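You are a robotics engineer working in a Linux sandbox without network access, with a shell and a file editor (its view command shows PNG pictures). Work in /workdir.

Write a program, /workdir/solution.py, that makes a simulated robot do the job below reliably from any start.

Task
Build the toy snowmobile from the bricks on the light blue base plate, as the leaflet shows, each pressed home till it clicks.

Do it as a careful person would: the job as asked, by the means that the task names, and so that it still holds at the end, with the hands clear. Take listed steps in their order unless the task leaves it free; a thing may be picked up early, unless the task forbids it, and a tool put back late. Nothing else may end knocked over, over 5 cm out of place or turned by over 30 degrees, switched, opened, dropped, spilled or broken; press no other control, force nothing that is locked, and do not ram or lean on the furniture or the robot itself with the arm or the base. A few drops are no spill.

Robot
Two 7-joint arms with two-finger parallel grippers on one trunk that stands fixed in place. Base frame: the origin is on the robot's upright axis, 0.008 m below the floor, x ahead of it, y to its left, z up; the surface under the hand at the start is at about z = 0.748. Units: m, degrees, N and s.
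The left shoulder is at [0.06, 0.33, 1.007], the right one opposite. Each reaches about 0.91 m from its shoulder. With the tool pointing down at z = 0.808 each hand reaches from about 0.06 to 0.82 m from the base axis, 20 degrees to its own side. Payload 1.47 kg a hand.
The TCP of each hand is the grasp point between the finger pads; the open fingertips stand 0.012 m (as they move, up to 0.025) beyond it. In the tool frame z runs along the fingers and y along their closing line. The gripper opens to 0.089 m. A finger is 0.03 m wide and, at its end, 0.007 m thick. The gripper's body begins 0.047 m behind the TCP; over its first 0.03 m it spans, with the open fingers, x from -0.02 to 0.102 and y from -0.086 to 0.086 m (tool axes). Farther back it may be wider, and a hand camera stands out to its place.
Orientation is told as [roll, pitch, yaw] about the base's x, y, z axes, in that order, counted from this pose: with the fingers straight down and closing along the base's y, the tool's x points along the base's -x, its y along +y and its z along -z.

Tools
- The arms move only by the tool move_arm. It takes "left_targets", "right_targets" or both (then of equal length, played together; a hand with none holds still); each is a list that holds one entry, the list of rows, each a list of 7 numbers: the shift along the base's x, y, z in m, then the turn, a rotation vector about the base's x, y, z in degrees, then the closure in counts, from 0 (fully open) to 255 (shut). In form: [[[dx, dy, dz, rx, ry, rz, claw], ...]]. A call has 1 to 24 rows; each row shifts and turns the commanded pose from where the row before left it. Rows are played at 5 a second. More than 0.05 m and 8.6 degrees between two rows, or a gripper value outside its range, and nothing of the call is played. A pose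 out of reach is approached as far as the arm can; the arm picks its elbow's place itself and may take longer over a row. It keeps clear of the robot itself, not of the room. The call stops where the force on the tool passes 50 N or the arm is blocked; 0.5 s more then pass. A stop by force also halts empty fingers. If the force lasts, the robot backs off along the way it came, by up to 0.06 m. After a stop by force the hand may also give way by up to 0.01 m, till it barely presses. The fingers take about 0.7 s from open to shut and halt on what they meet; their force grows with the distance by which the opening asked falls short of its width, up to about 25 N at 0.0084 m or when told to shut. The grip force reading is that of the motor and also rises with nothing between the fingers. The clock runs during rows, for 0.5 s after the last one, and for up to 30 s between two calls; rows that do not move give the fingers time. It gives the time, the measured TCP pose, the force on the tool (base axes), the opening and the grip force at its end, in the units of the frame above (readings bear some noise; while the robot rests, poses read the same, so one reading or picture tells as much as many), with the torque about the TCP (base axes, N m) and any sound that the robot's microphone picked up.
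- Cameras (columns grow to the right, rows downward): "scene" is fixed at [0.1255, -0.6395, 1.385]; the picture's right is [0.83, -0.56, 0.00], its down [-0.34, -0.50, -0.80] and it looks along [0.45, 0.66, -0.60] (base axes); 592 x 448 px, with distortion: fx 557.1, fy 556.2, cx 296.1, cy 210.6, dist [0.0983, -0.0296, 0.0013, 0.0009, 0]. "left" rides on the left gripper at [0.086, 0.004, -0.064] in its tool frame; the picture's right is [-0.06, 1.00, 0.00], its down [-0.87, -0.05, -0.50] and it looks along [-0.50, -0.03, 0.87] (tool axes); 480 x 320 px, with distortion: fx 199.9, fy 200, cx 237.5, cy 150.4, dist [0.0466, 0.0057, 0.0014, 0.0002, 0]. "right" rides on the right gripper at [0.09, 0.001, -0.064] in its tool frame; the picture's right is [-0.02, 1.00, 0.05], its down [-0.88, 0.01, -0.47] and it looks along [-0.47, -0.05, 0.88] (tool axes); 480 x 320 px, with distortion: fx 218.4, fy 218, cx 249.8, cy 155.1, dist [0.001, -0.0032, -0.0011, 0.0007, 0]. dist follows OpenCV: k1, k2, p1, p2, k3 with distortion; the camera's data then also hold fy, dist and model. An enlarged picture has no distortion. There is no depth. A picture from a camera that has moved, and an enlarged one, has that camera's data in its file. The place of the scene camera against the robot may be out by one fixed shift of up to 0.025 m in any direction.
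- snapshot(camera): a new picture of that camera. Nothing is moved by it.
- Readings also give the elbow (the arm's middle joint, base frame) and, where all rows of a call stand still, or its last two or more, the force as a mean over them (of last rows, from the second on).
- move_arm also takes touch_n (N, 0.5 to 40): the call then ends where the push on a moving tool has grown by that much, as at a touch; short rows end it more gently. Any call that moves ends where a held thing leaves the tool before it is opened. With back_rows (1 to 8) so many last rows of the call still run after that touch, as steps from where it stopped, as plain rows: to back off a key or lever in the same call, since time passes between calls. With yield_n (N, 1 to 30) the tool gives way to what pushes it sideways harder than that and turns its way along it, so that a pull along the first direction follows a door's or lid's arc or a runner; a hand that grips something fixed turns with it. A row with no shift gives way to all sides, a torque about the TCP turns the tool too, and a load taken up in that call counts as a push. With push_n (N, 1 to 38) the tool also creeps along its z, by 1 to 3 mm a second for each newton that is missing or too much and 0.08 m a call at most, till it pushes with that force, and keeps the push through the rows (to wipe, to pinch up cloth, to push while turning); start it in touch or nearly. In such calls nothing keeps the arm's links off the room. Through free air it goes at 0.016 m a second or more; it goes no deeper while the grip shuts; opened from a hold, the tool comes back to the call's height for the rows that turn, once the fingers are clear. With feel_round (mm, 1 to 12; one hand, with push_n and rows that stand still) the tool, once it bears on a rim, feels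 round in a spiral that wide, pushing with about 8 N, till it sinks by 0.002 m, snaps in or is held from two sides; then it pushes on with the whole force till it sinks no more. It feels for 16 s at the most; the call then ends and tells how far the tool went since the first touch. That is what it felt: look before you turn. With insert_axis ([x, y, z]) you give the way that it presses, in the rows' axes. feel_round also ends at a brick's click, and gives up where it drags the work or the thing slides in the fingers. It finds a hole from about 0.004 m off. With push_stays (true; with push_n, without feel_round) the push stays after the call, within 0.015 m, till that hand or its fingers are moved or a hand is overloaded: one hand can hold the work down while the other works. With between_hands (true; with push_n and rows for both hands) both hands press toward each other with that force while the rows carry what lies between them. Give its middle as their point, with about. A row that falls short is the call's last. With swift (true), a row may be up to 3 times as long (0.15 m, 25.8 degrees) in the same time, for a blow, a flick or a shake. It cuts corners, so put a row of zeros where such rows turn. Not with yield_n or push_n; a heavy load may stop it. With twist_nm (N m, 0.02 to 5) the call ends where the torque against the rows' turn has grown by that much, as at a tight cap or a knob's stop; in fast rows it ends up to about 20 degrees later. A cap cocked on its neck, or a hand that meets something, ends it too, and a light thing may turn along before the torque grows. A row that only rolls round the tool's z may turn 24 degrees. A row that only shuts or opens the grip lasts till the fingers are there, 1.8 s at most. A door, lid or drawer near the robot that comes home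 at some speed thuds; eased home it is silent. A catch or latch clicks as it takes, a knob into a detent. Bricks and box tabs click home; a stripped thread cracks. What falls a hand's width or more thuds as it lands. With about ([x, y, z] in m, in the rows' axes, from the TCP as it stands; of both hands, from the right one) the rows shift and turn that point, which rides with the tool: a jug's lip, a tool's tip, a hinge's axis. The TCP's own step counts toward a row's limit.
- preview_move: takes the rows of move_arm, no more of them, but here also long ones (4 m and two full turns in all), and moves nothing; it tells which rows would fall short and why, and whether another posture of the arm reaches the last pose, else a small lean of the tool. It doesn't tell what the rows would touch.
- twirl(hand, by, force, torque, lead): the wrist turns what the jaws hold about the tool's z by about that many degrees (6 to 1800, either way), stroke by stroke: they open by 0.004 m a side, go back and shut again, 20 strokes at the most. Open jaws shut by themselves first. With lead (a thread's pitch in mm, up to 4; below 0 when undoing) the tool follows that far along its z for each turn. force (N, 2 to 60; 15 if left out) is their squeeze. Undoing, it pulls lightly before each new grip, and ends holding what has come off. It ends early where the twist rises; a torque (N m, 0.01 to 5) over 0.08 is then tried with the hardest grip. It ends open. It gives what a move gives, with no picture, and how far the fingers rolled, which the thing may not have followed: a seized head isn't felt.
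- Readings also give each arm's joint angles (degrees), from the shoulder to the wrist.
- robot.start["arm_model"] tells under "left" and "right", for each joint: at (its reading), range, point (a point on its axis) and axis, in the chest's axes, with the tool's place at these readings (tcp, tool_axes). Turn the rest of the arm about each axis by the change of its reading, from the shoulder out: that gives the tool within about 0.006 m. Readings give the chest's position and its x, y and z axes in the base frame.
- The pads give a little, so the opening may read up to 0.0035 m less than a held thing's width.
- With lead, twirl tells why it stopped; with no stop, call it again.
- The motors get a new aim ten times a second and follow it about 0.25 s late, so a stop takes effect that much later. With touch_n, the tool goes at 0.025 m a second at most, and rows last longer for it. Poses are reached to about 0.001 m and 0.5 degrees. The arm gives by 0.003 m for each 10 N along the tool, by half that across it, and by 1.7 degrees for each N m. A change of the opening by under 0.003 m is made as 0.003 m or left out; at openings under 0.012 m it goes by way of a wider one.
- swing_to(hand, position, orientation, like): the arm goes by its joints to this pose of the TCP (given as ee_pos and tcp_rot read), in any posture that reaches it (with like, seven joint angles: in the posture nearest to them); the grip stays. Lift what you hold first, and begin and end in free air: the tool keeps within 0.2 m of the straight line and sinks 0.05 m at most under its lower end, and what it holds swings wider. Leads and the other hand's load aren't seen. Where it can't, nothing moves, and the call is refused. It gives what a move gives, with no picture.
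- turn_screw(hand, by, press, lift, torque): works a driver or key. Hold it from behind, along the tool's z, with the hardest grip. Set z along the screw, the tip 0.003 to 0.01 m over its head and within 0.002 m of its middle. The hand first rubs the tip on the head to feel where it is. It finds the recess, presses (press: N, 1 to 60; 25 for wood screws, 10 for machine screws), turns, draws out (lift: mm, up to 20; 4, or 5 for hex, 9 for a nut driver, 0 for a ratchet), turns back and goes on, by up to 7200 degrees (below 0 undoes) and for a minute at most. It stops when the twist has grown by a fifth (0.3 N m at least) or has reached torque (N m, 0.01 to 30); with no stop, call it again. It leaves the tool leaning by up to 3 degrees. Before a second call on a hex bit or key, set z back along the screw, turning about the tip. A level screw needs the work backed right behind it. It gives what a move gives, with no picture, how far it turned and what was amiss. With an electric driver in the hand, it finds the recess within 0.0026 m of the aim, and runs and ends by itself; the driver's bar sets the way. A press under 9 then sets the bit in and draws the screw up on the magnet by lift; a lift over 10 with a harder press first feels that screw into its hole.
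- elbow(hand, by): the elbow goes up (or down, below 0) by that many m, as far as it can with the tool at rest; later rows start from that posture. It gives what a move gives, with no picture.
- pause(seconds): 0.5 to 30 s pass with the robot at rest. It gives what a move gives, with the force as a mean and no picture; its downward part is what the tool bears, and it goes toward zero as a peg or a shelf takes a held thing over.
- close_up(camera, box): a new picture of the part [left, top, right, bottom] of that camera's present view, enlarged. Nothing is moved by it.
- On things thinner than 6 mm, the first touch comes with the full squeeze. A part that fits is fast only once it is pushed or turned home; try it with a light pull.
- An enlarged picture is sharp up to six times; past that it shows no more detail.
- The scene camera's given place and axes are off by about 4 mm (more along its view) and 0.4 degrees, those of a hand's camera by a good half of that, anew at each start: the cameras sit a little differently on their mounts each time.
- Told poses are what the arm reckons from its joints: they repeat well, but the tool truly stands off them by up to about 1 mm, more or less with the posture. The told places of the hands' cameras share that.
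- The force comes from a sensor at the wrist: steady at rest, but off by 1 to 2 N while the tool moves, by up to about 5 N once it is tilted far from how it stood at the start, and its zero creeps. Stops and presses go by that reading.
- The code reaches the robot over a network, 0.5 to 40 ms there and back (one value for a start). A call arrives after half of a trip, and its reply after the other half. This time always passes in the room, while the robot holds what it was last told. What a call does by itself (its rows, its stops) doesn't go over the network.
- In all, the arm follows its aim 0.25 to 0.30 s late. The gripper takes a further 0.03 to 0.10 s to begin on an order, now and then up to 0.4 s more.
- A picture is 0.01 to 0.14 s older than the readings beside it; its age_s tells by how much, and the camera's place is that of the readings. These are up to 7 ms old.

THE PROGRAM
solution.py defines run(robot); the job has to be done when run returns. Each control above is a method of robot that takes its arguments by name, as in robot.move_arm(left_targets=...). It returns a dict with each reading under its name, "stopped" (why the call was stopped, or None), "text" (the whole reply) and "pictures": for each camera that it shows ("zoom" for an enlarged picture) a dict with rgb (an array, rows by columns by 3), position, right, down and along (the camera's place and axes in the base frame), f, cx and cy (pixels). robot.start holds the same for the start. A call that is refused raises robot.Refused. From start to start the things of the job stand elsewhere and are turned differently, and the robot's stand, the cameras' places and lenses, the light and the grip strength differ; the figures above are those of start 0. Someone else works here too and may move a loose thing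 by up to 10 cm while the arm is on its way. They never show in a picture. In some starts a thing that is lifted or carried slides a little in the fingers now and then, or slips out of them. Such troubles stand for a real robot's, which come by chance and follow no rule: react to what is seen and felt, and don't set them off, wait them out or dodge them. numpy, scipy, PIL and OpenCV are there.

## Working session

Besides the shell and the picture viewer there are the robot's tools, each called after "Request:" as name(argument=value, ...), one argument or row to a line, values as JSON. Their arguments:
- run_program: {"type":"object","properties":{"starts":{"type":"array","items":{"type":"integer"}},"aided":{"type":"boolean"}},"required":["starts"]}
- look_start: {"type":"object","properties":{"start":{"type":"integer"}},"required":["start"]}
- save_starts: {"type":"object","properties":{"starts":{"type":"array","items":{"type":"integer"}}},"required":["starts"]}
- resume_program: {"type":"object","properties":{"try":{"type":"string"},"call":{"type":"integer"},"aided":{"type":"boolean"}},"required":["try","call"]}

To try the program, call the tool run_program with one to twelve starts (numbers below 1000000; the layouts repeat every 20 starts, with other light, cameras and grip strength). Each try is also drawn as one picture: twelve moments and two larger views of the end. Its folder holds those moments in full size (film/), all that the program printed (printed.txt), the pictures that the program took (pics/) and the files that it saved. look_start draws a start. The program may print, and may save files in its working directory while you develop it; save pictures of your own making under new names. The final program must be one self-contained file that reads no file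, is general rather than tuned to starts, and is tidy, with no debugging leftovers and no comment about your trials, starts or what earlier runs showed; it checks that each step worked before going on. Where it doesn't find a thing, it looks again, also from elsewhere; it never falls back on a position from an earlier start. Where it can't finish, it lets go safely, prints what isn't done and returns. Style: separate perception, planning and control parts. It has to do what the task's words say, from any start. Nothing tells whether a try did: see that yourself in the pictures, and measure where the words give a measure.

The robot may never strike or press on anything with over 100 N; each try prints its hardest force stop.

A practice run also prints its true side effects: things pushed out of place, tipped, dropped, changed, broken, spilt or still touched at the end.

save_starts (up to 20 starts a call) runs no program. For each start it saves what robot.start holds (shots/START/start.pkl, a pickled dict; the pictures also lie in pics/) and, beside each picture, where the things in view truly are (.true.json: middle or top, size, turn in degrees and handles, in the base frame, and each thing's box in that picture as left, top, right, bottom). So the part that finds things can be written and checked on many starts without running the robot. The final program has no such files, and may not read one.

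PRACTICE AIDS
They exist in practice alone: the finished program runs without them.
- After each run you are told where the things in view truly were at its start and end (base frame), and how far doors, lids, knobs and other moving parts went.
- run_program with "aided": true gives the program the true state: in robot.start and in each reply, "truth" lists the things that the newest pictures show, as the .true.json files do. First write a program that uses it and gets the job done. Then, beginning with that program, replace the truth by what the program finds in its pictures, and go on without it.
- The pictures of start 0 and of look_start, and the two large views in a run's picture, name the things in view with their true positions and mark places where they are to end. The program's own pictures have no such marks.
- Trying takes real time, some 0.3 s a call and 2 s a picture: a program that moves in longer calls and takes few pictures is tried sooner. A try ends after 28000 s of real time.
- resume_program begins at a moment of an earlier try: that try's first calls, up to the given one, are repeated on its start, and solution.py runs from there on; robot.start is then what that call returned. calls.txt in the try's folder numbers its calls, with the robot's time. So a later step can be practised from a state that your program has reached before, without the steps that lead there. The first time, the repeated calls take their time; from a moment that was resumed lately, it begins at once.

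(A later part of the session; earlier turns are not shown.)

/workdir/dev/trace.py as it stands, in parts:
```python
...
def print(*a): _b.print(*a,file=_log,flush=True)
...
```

View /workdir/runs/038_start52/film.png

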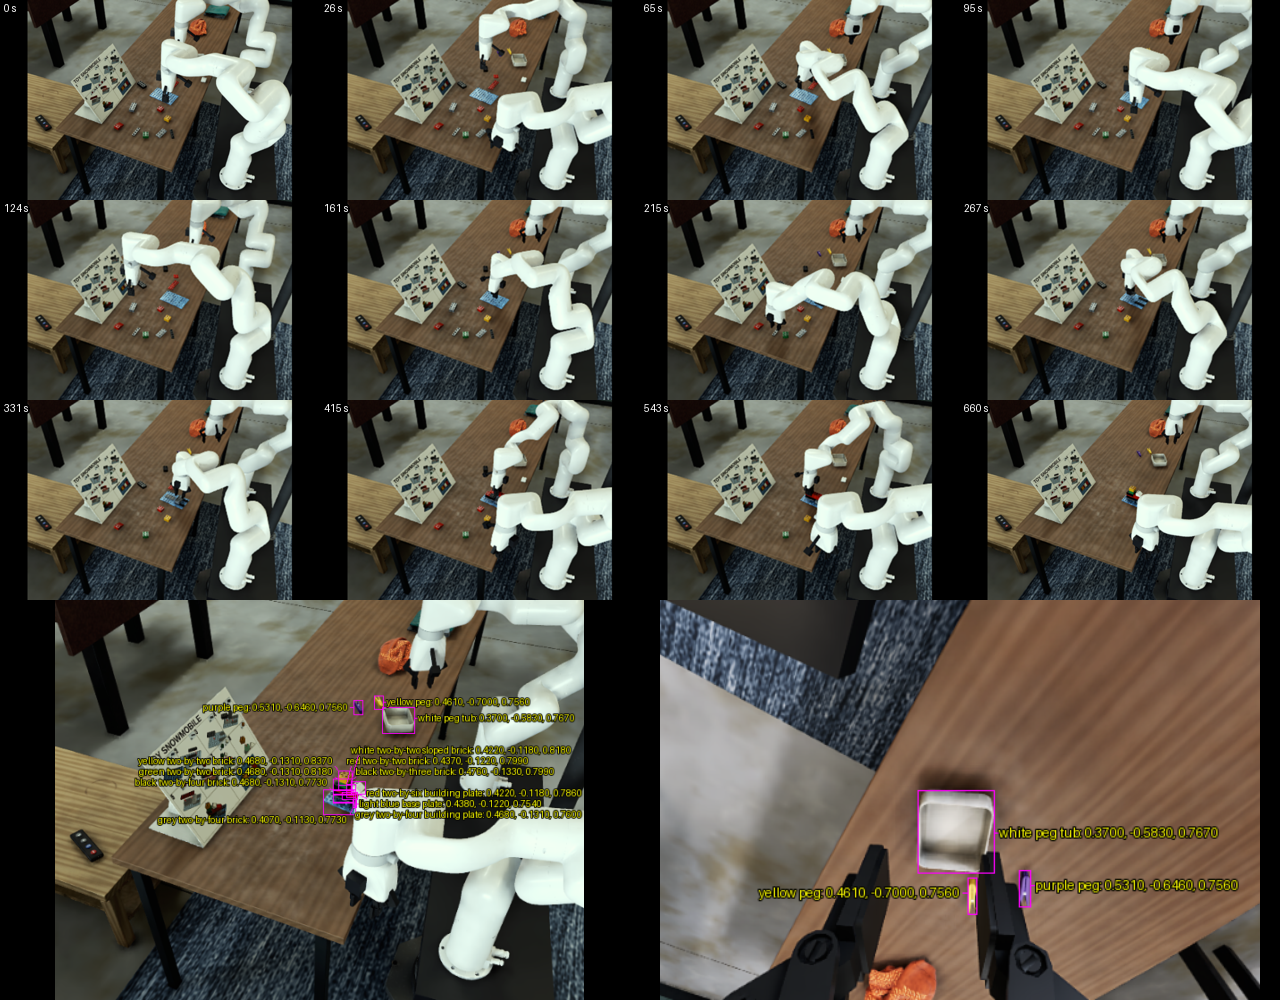

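View /tmp/a.png

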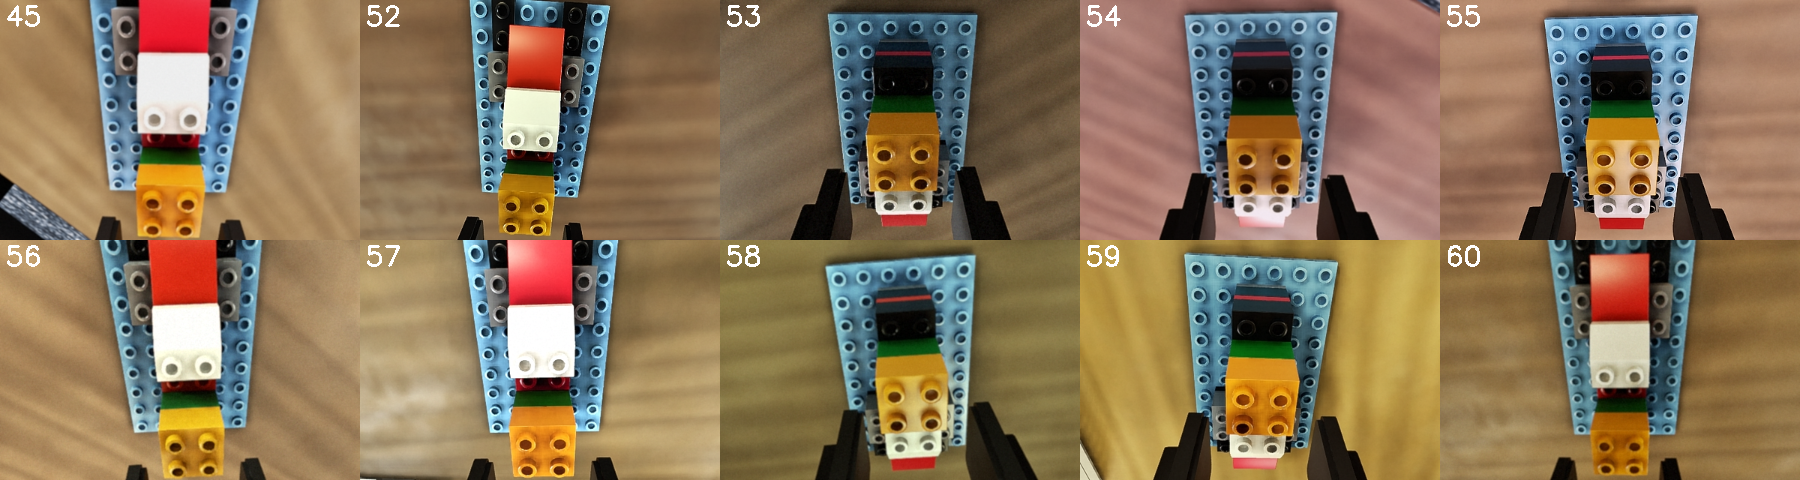

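Request:
run_program(
  starts=[61,62,63,64,66,67,68,69,70,71],
)

```text
start 61: the program ran to its end; ended at 684 s after 436 calls; force stops 0; side effects: none; picture: runs/039_start61/film.png
truly, at the start (base frame, m): light blue base plate middle [0.546, -0.01, 0.737], turned -40.0 degrees; black one-by-four building plate middle [0.425, 0.362, 0.737], turned 68.0 degrees; black one-by-four building plate middle [0.378, 0.153, 0.737], turned -64.0 degrees; grey two-by-four building plate middle [0.531, -0.239, 0.737], turned 73.0 degrees; black two-by-four brick middle [0.456, -0.115, 0.744], turned 115.0 degrees; grey two-by-four brick middle [0.604, 0.222, 0.744], turned -78.0 degrees; red two-by-six building plate middle [0.667, 0.339, 0.737], turned -100.0 degrees; red two-by-two building plate middle [0.484, -0.206, 0.737], turned 105.0 degrees; black two-by-three brick middle [0.38, -0.189, 0.744], turned -75.0 degrees; red two-by-two brick middle [0.555, 0.152, 0.744], turned 66.0 degrees; red two-by-three sloped brick middle [0.534, 0.224, 0.744], turned 67.0 degrees; white two-by-two sloped brick middle [0.532, 0.345, 0.744], turned 89.0 degrees; green two-by-two brick middle [0.509, -0.347, 0.744], turned 83.0 degrees; yellow two-by-two brick middle [0.402, 0.259, 0.744], turned -84.0 degrees; leaflet middle [0.796, 0.032, 0.865], turned -82.0 degrees; purple peg middle [0.633, -0.525, 0.74], turned -164.0 degrees
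truly, at the end (base frame, m): light blue base plate middle [0.543, -0.01, 0.737], turned -39.0 degrees; black one-by-four building plate middle [0.491, 0.002, 0.744], turned -39.0 degrees; black one-by-four building plate middle [0.521, 0.039, 0.744], turned -39.0 degrees; grey two-by-four building plate middle [0.568, -0.03, 0.744], turned 141.0 degrees; black two-by-four brick middle [0.568, -0.03, 0.756], turned 141.0 degrees; grey two-by-four brick middle [0.518, 0.01, 0.756], turned -129.0 degrees; red two-by-six building plate middle [0.531, 0.0, 0.769], turned 141.0 degrees; red two-by-two building plate middle [0.58, -0.041, 0.769], turned 141.0 degrees; black two-by-three brick middle [0.574, -0.036, 0.782], turned -39.0 degrees; red two-by-two brick middle [0.543, -0.01, 0.782], turned 51.0 degrees; red two-by-three sloped brick middle [0.512, 0.015, 0.782], turned 141.0 degrees; white two-by-two sloped brick middle [0.531, 0.0, 0.801], turned 141.0 degrees; green two-by-two brick middle [0.568, -0.031, 0.801], turned 141.0 degrees; yellow two-by-two brick middle [0.568, -0.03, 0.821], turned -129.0 degrees; white peg tub middle [0.41, -0.609, 0.752], turned -136.0 degrees; purple peg middle [0.633, -0.525, 0.74], turned -164.0 degrees
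Of 13 bricks, 13 are on, and 13 were heard to click home.

start 62: the program ran to its end; ended at 713 s after 464 calls; force stops 0; side effects: none; picture: runs/039_start62/film.png
truly, at the start (base frame, m): light blue base plate middle [0.614, -0.015, 0.742], turned -42.0 degrees; black one-by-four building plate middle [0.603, 0.313, 0.742], turned 119.0 degrees; black one-by-four building plate middle [0.514, 0.153, 0.742], turned -59.0 degrees; grey two-by-four building plate middle [0.66, -0.174, 0.742], turned 108.0 degrees; black two-by-four brick middle [0.781, -0.216, 0.748], turned 107.0 degrees; grey two-by-four brick middle [0.495, -0.144, 0.748], turned 28.0 degrees; red two-by-six building plate middle [0.731, 0.272, 0.742], turned -98.0 degrees; red two-by-two building plate middle [0.52, -0.225, 0.742], turned 99.0 degrees; black two-by-three brick middle [0.618, 0.198, 0.748], turned -74.0 degrees; red two-by-two brick middle [0.664, 0.145, 0.748], turned 96.0 degrees; red two-by-three sloped brick middle [0.753, 0.116, 0.748], turned -89.0 degrees; white two-by-two sloped brick middle [0.474, 0.13, 0.748], turned 88.0 degrees; green two-by-two brick middle [0.569, -0.295, 0.748], turned 119.0 degrees; yellow two-by-two brick middle [0.492, 0.26, 0.748], turned -75.0 degrees; white peg tub middle [0.553, -0.506, 0.755], turned -111.0 degrees
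truly, at the end (base frame, m): light blue base plate middle [0.606, -0.019, 0.742], turned -42.0 degrees; black one-by-four building plate middle [0.555, -0.005, 0.748], turned 138.0 degrees; black one-by-four building plate middle [0.587, 0.031, 0.748], turned -42.0 degrees; grey two-by-four building plate middle [0.63, -0.041, 0.748], turned 138.0 degrees; black two-by-four brick middle [0.63, -0.041, 0.761], turned 138.0 degrees; grey two-by-four brick middle [0.583, 0.002, 0.761], turned 48.0 degrees; red two-by-six building plate middle [0.595, -0.008, 0.774], turned -42.0 degrees; red two-by-two building plate middle [0.642, -0.052, 0.774], turned 138.0 degrees; black two-by-three brick middle [0.636, -0.046, 0.786], turned -42.0 degrees; red two-by-two brick middle [0.606, -0.019, 0.786], turned 48.0 degrees; red two-by-three sloped brick middle [0.577, 0.008, 0.786], turned 138.0 degrees; white two-by-two sloped brick middle [0.594, -0.008, 0.806], turned 138.0 degrees; green two-by-two brick middle [0.63, -0.041, 0.806], turned 138.0 degrees; yellow two-by-two brick middle [0.63, -0.041, 0.825], turned -133.0 degrees; white peg tub middle [0.553, -0.506, 0.755], turned -111.0 degrees
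Of 13 bricks, 13 are on, and 13 were heard to click home.

start 63: the program ran to its end; ended at 655 s after 429 calls; force stops 0; side effects: none; picture: runs/039_start63/film.png
truly, at the start (base frame, m): light blue base plate middle [0.616, 0.009, 0.738], turned -50.0 degrees; black one-by-four building plate middle [0.492, 0.299, 0.738], turned 74.0 degrees; black one-by-four building plate middle [0.574, 0.239, 0.738], turned -93.0 degrees; grey two-by-four building plate middle [0.682, 0.369, 0.738], turned -54.0 degrees; black two-by-four brick middle [0.624, -0.285, 0.744], turned 63.0 degrees; grey two-by-four brick middle [0.536, 0.177, 0.744], turned 169.0 degrees; red two-by-six building plate middle [0.692, -0.143, 0.738], turned 77.0 degrees; red two-by-two building plate middle [0.592, -0.181, 0.738], turned 132.0 degrees; black two-by-three brick middle [0.77, 0.255, 0.744], turned -72.0 degrees; red two-by-two brick middle [0.634, 0.129, 0.744], turned 71.0 degrees; red two-by-three sloped brick middle [0.487, 0.099, 0.744], turned -171.0 degrees; white two-by-two sloped brick middle [0.718, 0.184, 0.744], turned 107.0 degrees; green two-by-two brick middle [0.75, -0.271, 0.744], turned 106.0 degrees; yellow two-by-two brick middle [0.477, -0.235, 0.744], turned -51.0 degrees
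truly, at the end (base frame, m): light blue base plate middle [0.605, 0.012, 0.738], turned -49.0 degrees; black one-by-four building plate middle [0.555, 0.033, 0.744], turned 131.0 degrees; black one-by-four building plate middle [0.591, 0.064, 0.744], turned -49.0 degrees; grey two-by-four building plate middle [0.626, -0.012, 0.744], turned -49.0 degrees; black two-by-four brick middle [0.626, -0.012, 0.757], turned 131.0 degrees; grey two-by-four brick middle [0.584, 0.036, 0.757], turned -139.0 degrees; red two-by-six building plate middle [0.594, 0.024, 0.77], turned 131.0 degrees; red two-by-two building plate middle [0.637, -0.024, 0.77], turned 131.0 degrees; black two-by-three brick middle [0.631, -0.018, 0.782], turned -49.0 degrees; red two-by-two brick middle [0.605, 0.012, 0.782], turned 41.0 degrees; red two-by-three sloped brick middle [0.579, 0.042, 0.782], turned 131.0 degrees; white two-by-two sloped brick middle [0.594, 0.024, 0.802], turned 131.0 degrees; green two-by-two brick middle [0.626, -0.012, 0.802], turned 131.0 degrees; yellow two-by-two brick middle [0.626, -0.012, 0.821], turned -49.0 degrees; white peg tub middle [0.496, -0.529, 0.752], turned -110.0 degrees; yellow peg middle [0.607, -0.56, 0.74], turned -99.0 degrees
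Of 13 bricks, 13 are on, and 13 were heard to click home.

start 64: the program ran to its end; ended at 766 s after 487 calls; force stops 0; side effects: none; picture: runs/039_start64/film.png
truly, at the start (base frame, m): light blue base plate middle [0.633, 0.037, 0.745], turned -72.0 degrees; black one-by-four building plate middle [0.643, 0.386, 0.745], turned -99.0 degrees; black one-by-four building plate middle [0.476, 0.28, 0.745], turned -98.0 degrees; grey two-by-four building plate middle [0.422, 0.346, 0.745], turned 110.0 degrees; black two-by-four brick middle [0.737, 0.278, 0.752], turned -44.0 degrees; grey two-by-four brick middle [0.704, -0.272, 0.752], turned -86.0 degrees; red two-by-six building plate middle [0.463, -0.037, 0.745], turned 115.0 degrees; red two-by-two building plate middle [0.553, -0.22, 0.745], turned 48.0 degrees; black two-by-three brick middle [0.657, 0.211, 0.752], turned 17.0 degrees; red two-by-two brick middle [0.778, 0.076, 0.752], turned 120.0 degrees; red two-by-three sloped brick middle [0.569, 0.232, 0.752], turned -174.0 degrees; white two-by-two sloped brick middle [0.644, 0.271, 0.752], turned 78.0 degrees; green two-by-two brick middle [0.421, 0.169, 0.752], turned 102.0 degrees; yellow two-by-two brick middle [0.448, -0.198, 0.752], turned -76.0 degrees
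truly, at the end (base frame, m): light blue base plate middle [0.62, 0.039, 0.745], turned -72.0 degrees; black one-by-four building plate middle [0.658, 0.002, 0.752], turned -72.0 degrees; black one-by-four building plate middle [0.613, -0.014, 0.752], turned -72.0 degrees; grey two-by-four building plate middle [0.61, 0.07, 0.752], turned 108.0 degrees; black two-by-four brick middle [0.61, 0.07, 0.765], turned -72.0 degrees; grey two-by-four brick middle [0.63, 0.009, 0.765], turned 18.0 degrees; red two-by-six building plate middle [0.625, 0.024, 0.777], turned 109.0 degrees; red two-by-two building plate middle [0.605, 0.085, 0.778], turned 108.0 degrees; black two-by-three brick middle [0.608, 0.077, 0.79], turned -72.0 degrees; red two-by-two brick middle [0.62, 0.039, 0.79], turned 109.0 degrees; red two-by-three sloped brick middle [0.633, 0.001, 0.79], turned -71.0 degrees; white two-by-two sloped brick middle [0.625, 0.024, 0.81], turned -71.0 degrees; green two-by-two brick middle [0.61, 0.07, 0.809], turned 108.0 degrees; yellow two-by-two brick middle [0.61, 0.07, 0.829], turned -72.0 degrees; white peg tub middle [0.526, -0.487, 0.759], turned -71.0 degrees
Step 4: the black 2x4 brick is not where it was.
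Of 13 bricks, 13 are on, and 13 were heard to click home.

start 66: the program ran to its end; ended at 696 s after 456 calls; force stops 0; side effects: none; picture: runs/039_start66/film.png
truly, at the start (base frame, m): light blue base plate middle [0.545, 0.053, 0.737], turned 118.0 degrees; black one-by-four building plate middle [0.481, 0.363, 0.737], turned 134.0 degrees; black one-by-four building plate middle [0.372, 0.243, 0.737], turned -47.0 degrees; grey two-by-four building plate middle [0.656, 0.335, 0.737], turned -116.0 degrees; black two-by-four brick middle [0.643, 0.237, 0.743], turned -143.0 degrees; grey two-by-four brick middle [0.47, 0.279, 0.743], turned 123.0 degrees; red two-by-six building plate middle [0.531, -0.116, 0.737], turned 62.0 degrees; red two-by-two building plate middle [0.473, -0.065, 0.737], turned 101.0 degrees; black two-by-three brick middle [0.433, 0.026, 0.743], turned -130.0 degrees; red two-by-two brick middle [0.327, 0.218, 0.743], turned 65.0 degrees; red two-by-three sloped brick middle [0.403, -0.261, 0.743], turned 122.0 degrees; white two-by-two sloped brick middle [0.341, 0.314, 0.743], turned 91.0 degrees; green two-by-two brick middle [0.542, -0.203, 0.743], turned 96.0 degrees; yellow two-by-two brick middle [0.647, 0.138, 0.743], turned -82.0 degrees; yellow peg middle [0.565, -0.501, 0.74], turned -117.0 degrees; white peg tub middle [0.442, -0.491, 0.75], turned -110.0 degrees
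truly, at the end (base frame, m): light blue base plate middle [0.537, 0.051, 0.737], turned 119.0 degrees; black one-by-four building plate middle [0.493, 0.082, 0.743], turned 119.0 degrees; black one-by-four building plate middle [0.535, 0.105, 0.743], turned -61.0 degrees; grey two-by-four building plate middle [0.552, 0.023, 0.743], turned -61.0 degrees; black two-by-four brick middle [0.552, 0.023, 0.756], turned 119.0 degrees; grey two-by-four brick middle [0.522, 0.079, 0.756], turned 29.0 degrees; red two-by-six building plate middle [0.529, 0.065, 0.769], turned 118.0 degrees; red two-by-two building plate middle [0.56, 0.009, 0.769], turned 118.0 degrees; black two-by-three brick middle [0.556, 0.016, 0.782], turned -62.0 degrees; red two-by-two brick middle [0.537, 0.051, 0.782], turned 29.0 degrees; red two-by-three sloped brick middle [0.518, 0.086, 0.782], turned 118.0 degrees; white two-by-two sloped brick middle [0.529, 0.065, 0.801], turned 119.0 degrees; green two-by-two brick middle [0.552, 0.023, 0.801], turned 119.0 degrees; yellow two-by-two brick middle [0.552, 0.023, 0.82], turned -62.0 degrees; white peg tub middle [0.442, -0.491, 0.75], turned -110.0 degrees; yellow peg middle [0.565, -0.501, 0.74], turned -117.0 degrees
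Step 2: the fingers met something on their way down to the black 1x4 plate.
Of 13 bricks, 13 are on, and 13 were heard to click home.

start 67: the program ran to its end; ended at 923 s after 560 calls; force stops 0; side effects: none; picture: runs/039_start67/film.png
truly, at the start (base frame, m): light blue base plate middle [0.691, -0.023, 0.738], turned -86.0 degrees; black one-by-four building plate middle [0.685, 0.267, 0.738], turned -120.0 degrees; black one-by-four building plate middle [0.619, -0.079, 0.738], turned 84.0 degrees; grey two-by-four building plate middle [0.63, 0.252, 0.738], turned 78.0 degrees; black two-by-four brick middle [0.508, -0.024, 0.745], turned 57.0 degrees; grey two-by-four brick middle [0.745, 0.126, 0.745], turned 92.0 degrees; red two-by-six building plate middle [0.542, 0.21, 0.738], turned -82.0 degrees; red two-by-two building plate middle [0.656, -0.197, 0.738], turned 107.0 degrees; black two-by-three brick middle [0.486, 0.185, 0.745], turned -68.0 degrees; red two-by-two brick middle [0.595, 0.006, 0.745], turned 130.0 degrees; red two-by-three sloped brick middle [0.59, 0.111, 0.745], turned -145.0 degrees; white two-by-two sloped brick middle [0.607, -0.307, 0.745], turned 89.0 degrees; green two-by-two brick middle [0.72, 0.2, 0.745], turned 81.0 degrees; yellow two-by-two brick middle [0.686, -0.331, 0.745], turned -82.0 degrees
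truly, at the end (base frame, m): light blue base plate middle [0.666, -0.017, 0.738], turned -86.0 degrees; black one-by-four building plate middle [0.686, 0.032, 0.745], turned -86.0 degrees; black one-by-four building plate middle [0.638, 0.029, 0.745], turned 94.0 degrees; grey two-by-four building plate middle [0.668, -0.049, 0.745], turned 94.0 degrees; black two-by-four brick middle [0.668, -0.049, 0.757], turned 94.0 degrees; grey two-by-four brick middle [0.663, 0.015, 0.758], turned 4.0 degrees; red two-by-six building plate middle [0.664, -0.001, 0.77], turned -86.0 degrees; red two-by-two building plate middle [0.669, -0.065, 0.77], turned 94.0 degrees; black two-by-three brick middle [0.668, -0.057, 0.783], turned -86.0 degrees; red two-by-two brick middle [0.666, -0.017, 0.783], turned -176.0 degrees; red two-by-three sloped brick middle [0.663, 0.023, 0.783], turned 94.0 degrees; white two-by-two sloped brick middle [0.664, -0.001, 0.802], turned 94.0 degrees; green two-by-two brick middle [0.668, -0.049, 0.802], turned 94.0 degrees; yellow two-by-two brick middle [0.668, -0.049, 0.821], turned -86.0 degrees; white peg tub middle [0.533, -0.56, 0.751], turned -125.0 degrees
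Of 13 bricks, 13 are on, and 13 were heard to click home.

start 68: the program ran to its end; ended at 773 s after 483 calls; force stops 0; side effects: none; picture: runs/039_start68/film.png
truly, at the start (base frame, m): light blue base plate middle [0.669, -0.198, 0.751], turned 68.0 degrees; black one-by-four building plate middle [0.541, -0.169, 0.751], turned -119.0 degrees; black one-by-four building plate middle [0.644, 0.295, 0.751], turned -60.0 degrees; grey two-by-four building plate middle [0.602, 0.177, 0.751], turned 62.0 degrees; black two-by-four brick middle [0.497, -0.001, 0.757], turned -63.0 degrees; grey two-by-four brick middle [0.419, -0.194, 0.757], turned -90.0 degrees; red two-by-six building plate middle [0.441, 0.135, 0.751], turned 93.0 degrees; red two-by-two building plate middle [0.473, -0.289, 0.751], turned 81.0 degrees; black two-by-three brick middle [0.402, -0.341, 0.757], turned 3.0 degrees; red two-by-two brick middle [0.57, 0.108, 0.757], turned 69.0 degrees; red two-by-three sloped brick middle [0.633, 0.018, 0.757], turned -89.0 degrees; white two-by-two sloped brick middle [0.511, 0.116, 0.757], turned 46.0 degrees; green two-by-two brick middle [0.808, 0.136, 0.757], turned 91.0 degrees; yellow two-by-two brick middle [0.798, 0.073, 0.757], turned -106.0 degrees
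truly, at the end (base frame, m): light blue base plate middle [0.656, -0.201, 0.751], turned 66.0 degrees; black one-by-four building plate middle [0.698, -0.167, 0.757], turned -114.0 degrees; black one-by-four building plate middle [0.654, -0.148, 0.757], turned -114.0 degrees; grey two-by-four building plate middle [0.643, -0.231, 0.757], turned 66.0 degrees; black two-by-four brick middle [0.643, -0.231, 0.77], turned -114.0 degrees; grey two-by-four brick middle [0.669, -0.172, 0.77], turned -24.0 degrees; red two-by-six building plate middle [0.663, -0.187, 0.783], turned 66.0 degrees; red two-by-two building plate middle [0.637, -0.245, 0.783], turned 66.0 degrees; black two-by-three brick middle [0.64, -0.238, 0.795], turned 66.0 degrees; red two-by-two brick middle [0.656, -0.202, 0.795], turned 66.0 degrees; red two-by-three sloped brick middle [0.672, -0.165, 0.796], turned 66.0 degrees; white two-by-two sloped brick middle [0.663, -0.187, 0.815], turned 66.0 degrees; green two-by-two brick middle [0.643, -0.231, 0.815], turned 66.0 degrees; yellow two-by-two brick middle [0.643, -0.231, 0.834], turned -114.0 degrees; white peg tub middle [0.407, -0.62, 0.765], turned -96.0 degrees
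Of 13 bricks, 13 are on, and 13 were heard to click home.

start 69: the program ran to its end; ended at 731 s after 455 calls; force stops 0; side effects: none; picture: runs/039_start69/film.png
truly, at the start (base frame, m): light blue base plate middle [0.669, -0.009, 0.749], turned 91.0 degrees; black one-by-four building plate middle [0.482, 0.266, 0.749], turned 129.0 degrees; black one-by-four building plate middle [0.697, -0.243, 0.749], turned 101.0 degrees; grey two-by-four building plate middle [0.615, 0.327, 0.749], turned -42.0 degrees; black two-by-four brick middle [0.532, -0.048, 0.755], turned 78.0 degrees; grey two-by-four brick middle [0.687, 0.235, 0.755], turned 101.0 degrees; red two-by-six building plate middle [0.551, 0.227, 0.749], turned -98.0 degrees; red two-by-two building plate middle [0.628, -0.291, 0.749], turned 130.0 degrees; black two-by-three brick middle [0.721, 0.135, 0.755], turned -109.0 degrees; red two-by-two brick middle [0.516, 0.113, 0.755], turned 72.0 degrees; red two-by-three sloped brick middle [0.552, -0.229, 0.755], turned -71.0 degrees; white two-by-two sloped brick middle [0.661, 0.129, 0.755], turned 85.0 degrees; green two-by-two brick middle [0.633, 0.18, 0.755], turned 75.0 degrees; yellow two-by-two brick middle [0.553, -0.33, 0.755], turned -93.0 degrees
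truly, at the end (base frame, m): light blue base plate middle [0.652, -0.006, 0.749], turned 92.0 degrees; black one-by-four building plate middle [0.674, 0.043, 0.755], turned 92.0 degrees; black one-by-four building plate middle [0.626, 0.041, 0.755], turned 92.0 degrees; grey two-by-four building plate middle [0.653, -0.038, 0.755], turned -88.0 degrees; black two-by-four brick middle [0.653, -0.038, 0.768], turned 92.0 degrees; grey two-by-four brick middle [0.651, 0.026, 0.768], turned 2.0 degrees; red two-by-six building plate middle [0.651, 0.01, 0.781], turned -88.0 degrees; red two-by-two building plate middle [0.653, -0.054, 0.781], turned -178.0 degrees; black two-by-three brick middle [0.653, -0.046, 0.794], turned -88.0 degrees; red two-by-two brick middle [0.652, -0.006, 0.794], turned 92.0 degrees; red two-by-three sloped brick middle [0.65, 0.034, 0.794], turned 92.0 degrees; white two-by-two sloped brick middle [0.651, 0.01, 0.813], turned 92.0 degrees; green two-by-two brick middle [0.653, -0.038, 0.813], turned 92.0 degrees; yellow two-by-two brick middle [0.653, -0.038, 0.832], turned -88.0 degrees; white peg tub middle [0.568, -0.611, 0.764], turned -135.0 degrees
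Step 3: the grey 2x4 plate is not where it was.
Of 13 bricks, 13 are on, and 13 were heard to click home.

start 70: the program ran to its end; ended at 718 s after 455 calls; force stops 0; side effects: none; picture: runs/039_start70/film.png
truly, at the start (base frame, m): light blue base plate middle [0.605, -0.07, 0.741], turned -169.0 degrees; black one-by-four building plate middle [0.488, 0.208, 0.741], turned 111.0 degrees; black one-by-four building plate middle [0.581, -0.205, 0.741], turned -112.0 degrees; grey two-by-four building plate middle [0.704, 0.242, 0.741], turned -74.0 degrees; black two-by-four brick middle [0.688, -0.278, 0.747], turned 96.0 degrees; grey two-by-four brick middle [0.715, 0.147, 0.747], turned 114.0 degrees; red two-by-six building plate middle [0.564, 0.186, 0.741], turned 64.0 degrees; red two-by-two building plate middle [0.473, -0.266, 0.741], turned 114.0 degrees; black two-by-three brick middle [0.505, 0.297, 0.747], turned 25.0 degrees; red two-by-two brick middle [0.491, 0.065, 0.747], turned 83.0 degrees; red two-by-three sloped brick middle [0.785, 0.038, 0.747], turned -28.0 degrees; white two-by-two sloped brick middle [0.589, 0.113, 0.747], turned 114.0 degrees; green two-by-two brick middle [0.636, -0.341, 0.747], turned 97.0 degrees; yellow two-by-two brick middle [0.496, -0.211, 0.747], turned -120.0 degrees
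truly, at the end (base frame, m): light blue base plate middle [0.592, -0.066, 0.741], turned -169.0 degrees; black one-by-four building plate middle [0.635, -0.034, 0.747], turned 11.0 degrees; black one-by-four building plate middle [0.644, -0.081, 0.747], turned -169.0 degrees; grey two-by-four building plate middle [0.561, -0.072, 0.747], turned -169.0 degrees; black two-by-four brick middle [0.561, -0.072, 0.76], turned -169.0 degrees; grey two-by-four brick middle [0.623, -0.06, 0.76], turned 101.0 degrees; red two-by-six building plate middle [0.608, -0.063, 0.773], turned 11.0 degrees; red two-by-two building plate middle [0.545, -0.075, 0.773], turned 100.0 degrees; black two-by-three brick middle [0.553, -0.073, 0.786], turned 10.0 degrees; red two-by-two brick middle [0.592, -0.066, 0.786], turned 101.0 degrees; red two-by-three sloped brick middle [0.631, -0.059, 0.786], turned 11.0 degrees; white two-by-two sloped brick middle [0.608, -0.063, 0.805], turned 10.0 degrees; green two-by-two brick middle [0.561, -0.072, 0.805], turned 100.0 degrees; yellow two-by-two brick middle [0.56, -0.072, 0.824], turned -80.0 degrees; white peg tub middle [0.478, -0.605, 0.755], turned -112.0 degrees; yellow peg middle [0.595, -0.603, 0.744], turned -79.0 degrees
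Step 6: the left hand was stopped on its way: stopped in row 4 (left hand): the held thing left the tool; the commanded pose is now the measured one.
Of 13 bricks, 13 are on, and 13 were heard to click home.

start 71: the program ran to its end; ended at 892 s after 547 calls; force stops 0; side effects: none; picture: runs/039_start71/film.png
truly, at the start (base frame, m): light blue base plate middle [0.578, -0.155, 0.742], turned -88.0 degrees; black one-by-four building plate middle [0.427, 0.242, 0.742], turned 93.0 degrees; black one-by-four building plate middle [0.564, 0.15, 0.742], turned -118.0 degrees; grey two-by-four building plate middle [0.369, -0.308, 0.742], turned 93.0 degrees; black two-by-four brick middle [0.428, 0.053, 0.748], turned -118.0 degrees; grey two-by-four brick middle [0.484, -0.369, 0.748], turned -96.0 degrees; red two-by-six building plate middle [0.674, 0.177, 0.742], turned -86.0 degrees; red two-by-two building plate middle [0.523, -0.274, 0.742], turned 109.0 degrees; black two-by-three brick middle [0.501, -0.457, 0.748], turned -6.0 degrees; red two-by-two brick middle [0.579, -0.427, 0.748], turned 94.0 degrees; red two-by-three sloped brick middle [0.625, 0.076, 0.748], turned 170.0 degrees; white two-by-two sloped brick middle [0.528, 0.009, 0.748], turned 69.0 degrees; green two-by-two brick middle [0.72, 0.08, 0.748], turned 89.0 degrees; yellow two-by-two brick middle [0.453, -0.033, 0.748], turned -136.0 degrees
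truly, at the end (base frame, m): light blue base plate middle [0.561, -0.155, 0.742], turned -88.0 degrees; black one-by-four building plate middle [0.535, -0.108, 0.748], turned 92.0 degrees; black one-by-four building plate middle [0.583, -0.106, 0.748], turned -88.0 degrees; grey two-by-four building plate middle [0.562, -0.187, 0.748], turned 92.0 degrees; black two-by-four brick middle [0.562, -0.187, 0.761], turned -88.0 degrees; grey two-by-four brick middle [0.559, -0.123, 0.761], turned 2.0 degrees; red two-by-six building plate middle [0.56, -0.139, 0.774], turned -88.0 degrees; red two-by-two building plate middle [0.563, -0.203, 0.774], turned 92.0 degrees; black two-by-three brick middle [0.563, -0.195, 0.787], turned 92.0 degrees; red two-by-two brick middle [0.561, -0.155, 0.787], turned 92.0 degrees; red two-by-three sloped brick middle [0.559, -0.115, 0.787], turned 92.0 degrees; white two-by-two sloped brick middle [0.56, -0.139, 0.806], turned 92.0 degrees; green two-by-two brick middle [0.562, -0.187, 0.806], turned 93.0 degrees; yellow two-by-two brick middle [0.562, -0.187, 0.825], turned -178.0 degrees; white peg tub middle [0.361, -0.756, 0.756], turned -109.0 degrees; yellow peg middle [0.509, -0.682, 0.745], turned -78.0 degrees
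Step 2: the black 1x4 plate is not where it was.
Step 2: the black 1x4 plate is not where it was.
Of 13 bricks, 13 are on, and 13 were heard to click home.
```

```bash
cd /workdir && ls -la solution.py && wc -l solution.py && python3 -c "import ast;ast.parse(open('solution.py').read());print('parses')" && grep -nE "open\(|imwrite|pickle|truth|\.save\(" solution.py; ls -d runs/039_* runs/038_*; python3 - <<'E'
import glob
from PIL import Image, ImageDraw
ds=sorted(glob.glob('runs/039_*'))
ims=[]
for d in ds:
    ps=sorted(glob.glob(d+'/pics/*.png'))
    if len(ps)<2: continue
    im=Image.open(ps[-2]).convert('RGB'); im.thumbnail((400,300))
    ImageDraw.Draw(im).text((4,4),d.split('/')[-1],fill=(255,0,0))
    ims.append(im)
W=Image.new('RGB',(400*4,300*3),'white')
for i,im in enumerate(ims): W.paste(im,(400*(i%4),300*(i//4)))
W.save('/tmp/m039.png'); print(len(ims))
E
for d in runs/038_* runs/039_*; do [ -f $d/printed.txt ] && echo "== $d: $(tail -n 1 $d/printed.txt)"; done
```

```text
-rw-r--r-- 1 agent agent 113105 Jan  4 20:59 solution.py
2219 solution.py
parses
runs/038_start45
runs/038_start52
runs/038_start53
runs/038_start54
runs/038_start55
runs/038_start56
runs/038_start57
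runs/038_start58
runs/038_start59
runs/038_start60
runs/039_start61
runs/039_start62
runs/039_start63
runs/039_start64
runs/039_start66
runs/039_start67
runs/039_start68
runs/039_start69
runs/039_start70
runs/039_start71
10
== runs/038_start45: Of 13 bricks, 13 are on, and 13 were heard to click home.
== runs/038_start52: Of 13 bricks, 13 are on, and 13 were heard to click home.
== runs/038_start53: Of 13 bricks, 13 are on, and 13 were heard to click home.
== runs/038_start54: Of 13 bricks, 13 are on, and 13 were heard to click home.
== runs/038_start55: Of 13 bricks, 13 are on, and 13 were heard to click home.
== runs/038_start56: Of 13 bricks, 13 are on, and 13 were heard to click home.
== runs/038_start57: Of 13 bricks, 13 are on, and 13 were heard to click home.
== runs/038_start58: Of 13 bricks, 13 are on, and 13 were heard to click home.
== runs/038_start59: Of 13 bricks, 13 are on, and 13 were heard to click home.
== runs/038_start60: Of 13 bricks, 13 are on, and 13 were heard to click home.
== runs/039_start61: Of 13 bricks, 13 are on, and 13 were heard to click home.
== runs/039_start62: Of 13 bricks, 13 are on, and 13 were heard to click home.
== runs/039_start63: Of 13 bricks, 13 are on, and 13 were heard to click home.
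== runs/039_start64: Of 13 bricks, 13 are on, and 13 were heard to click home.
== runs/039_start66: Of 13 bricks, 13 are on, and 13 were heard to click home.
== runs/039_start67: Of 13 bricks, 13 are on, and 13 were heard to click home.
== runs/039_start68: Of 13 bricks, 13 are on, and 13 were heard to click home.
== runs/039_start69: Of 13 bricks, 13 are on, and 13 were heard to click home.
== runs/039_start70: Of 13 bricks, 13 are on, and 13 were heard to click home.
== runs/039_start71: Of 13 bricks, 13 are on, and 13 were heard to click home.
```

View /tmp/m039.png

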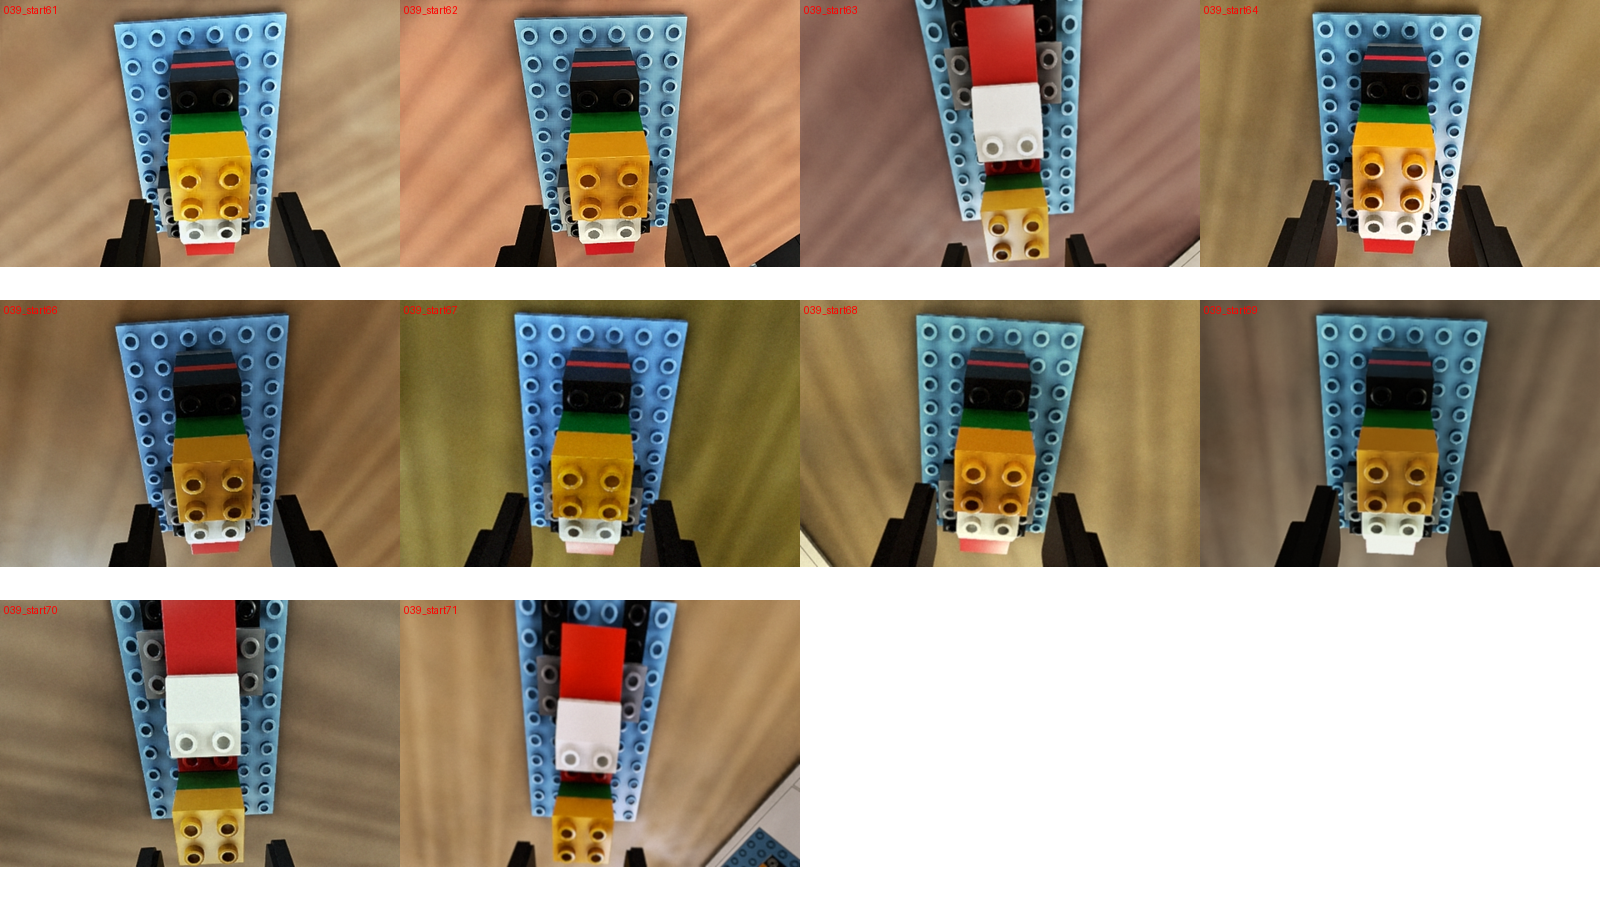

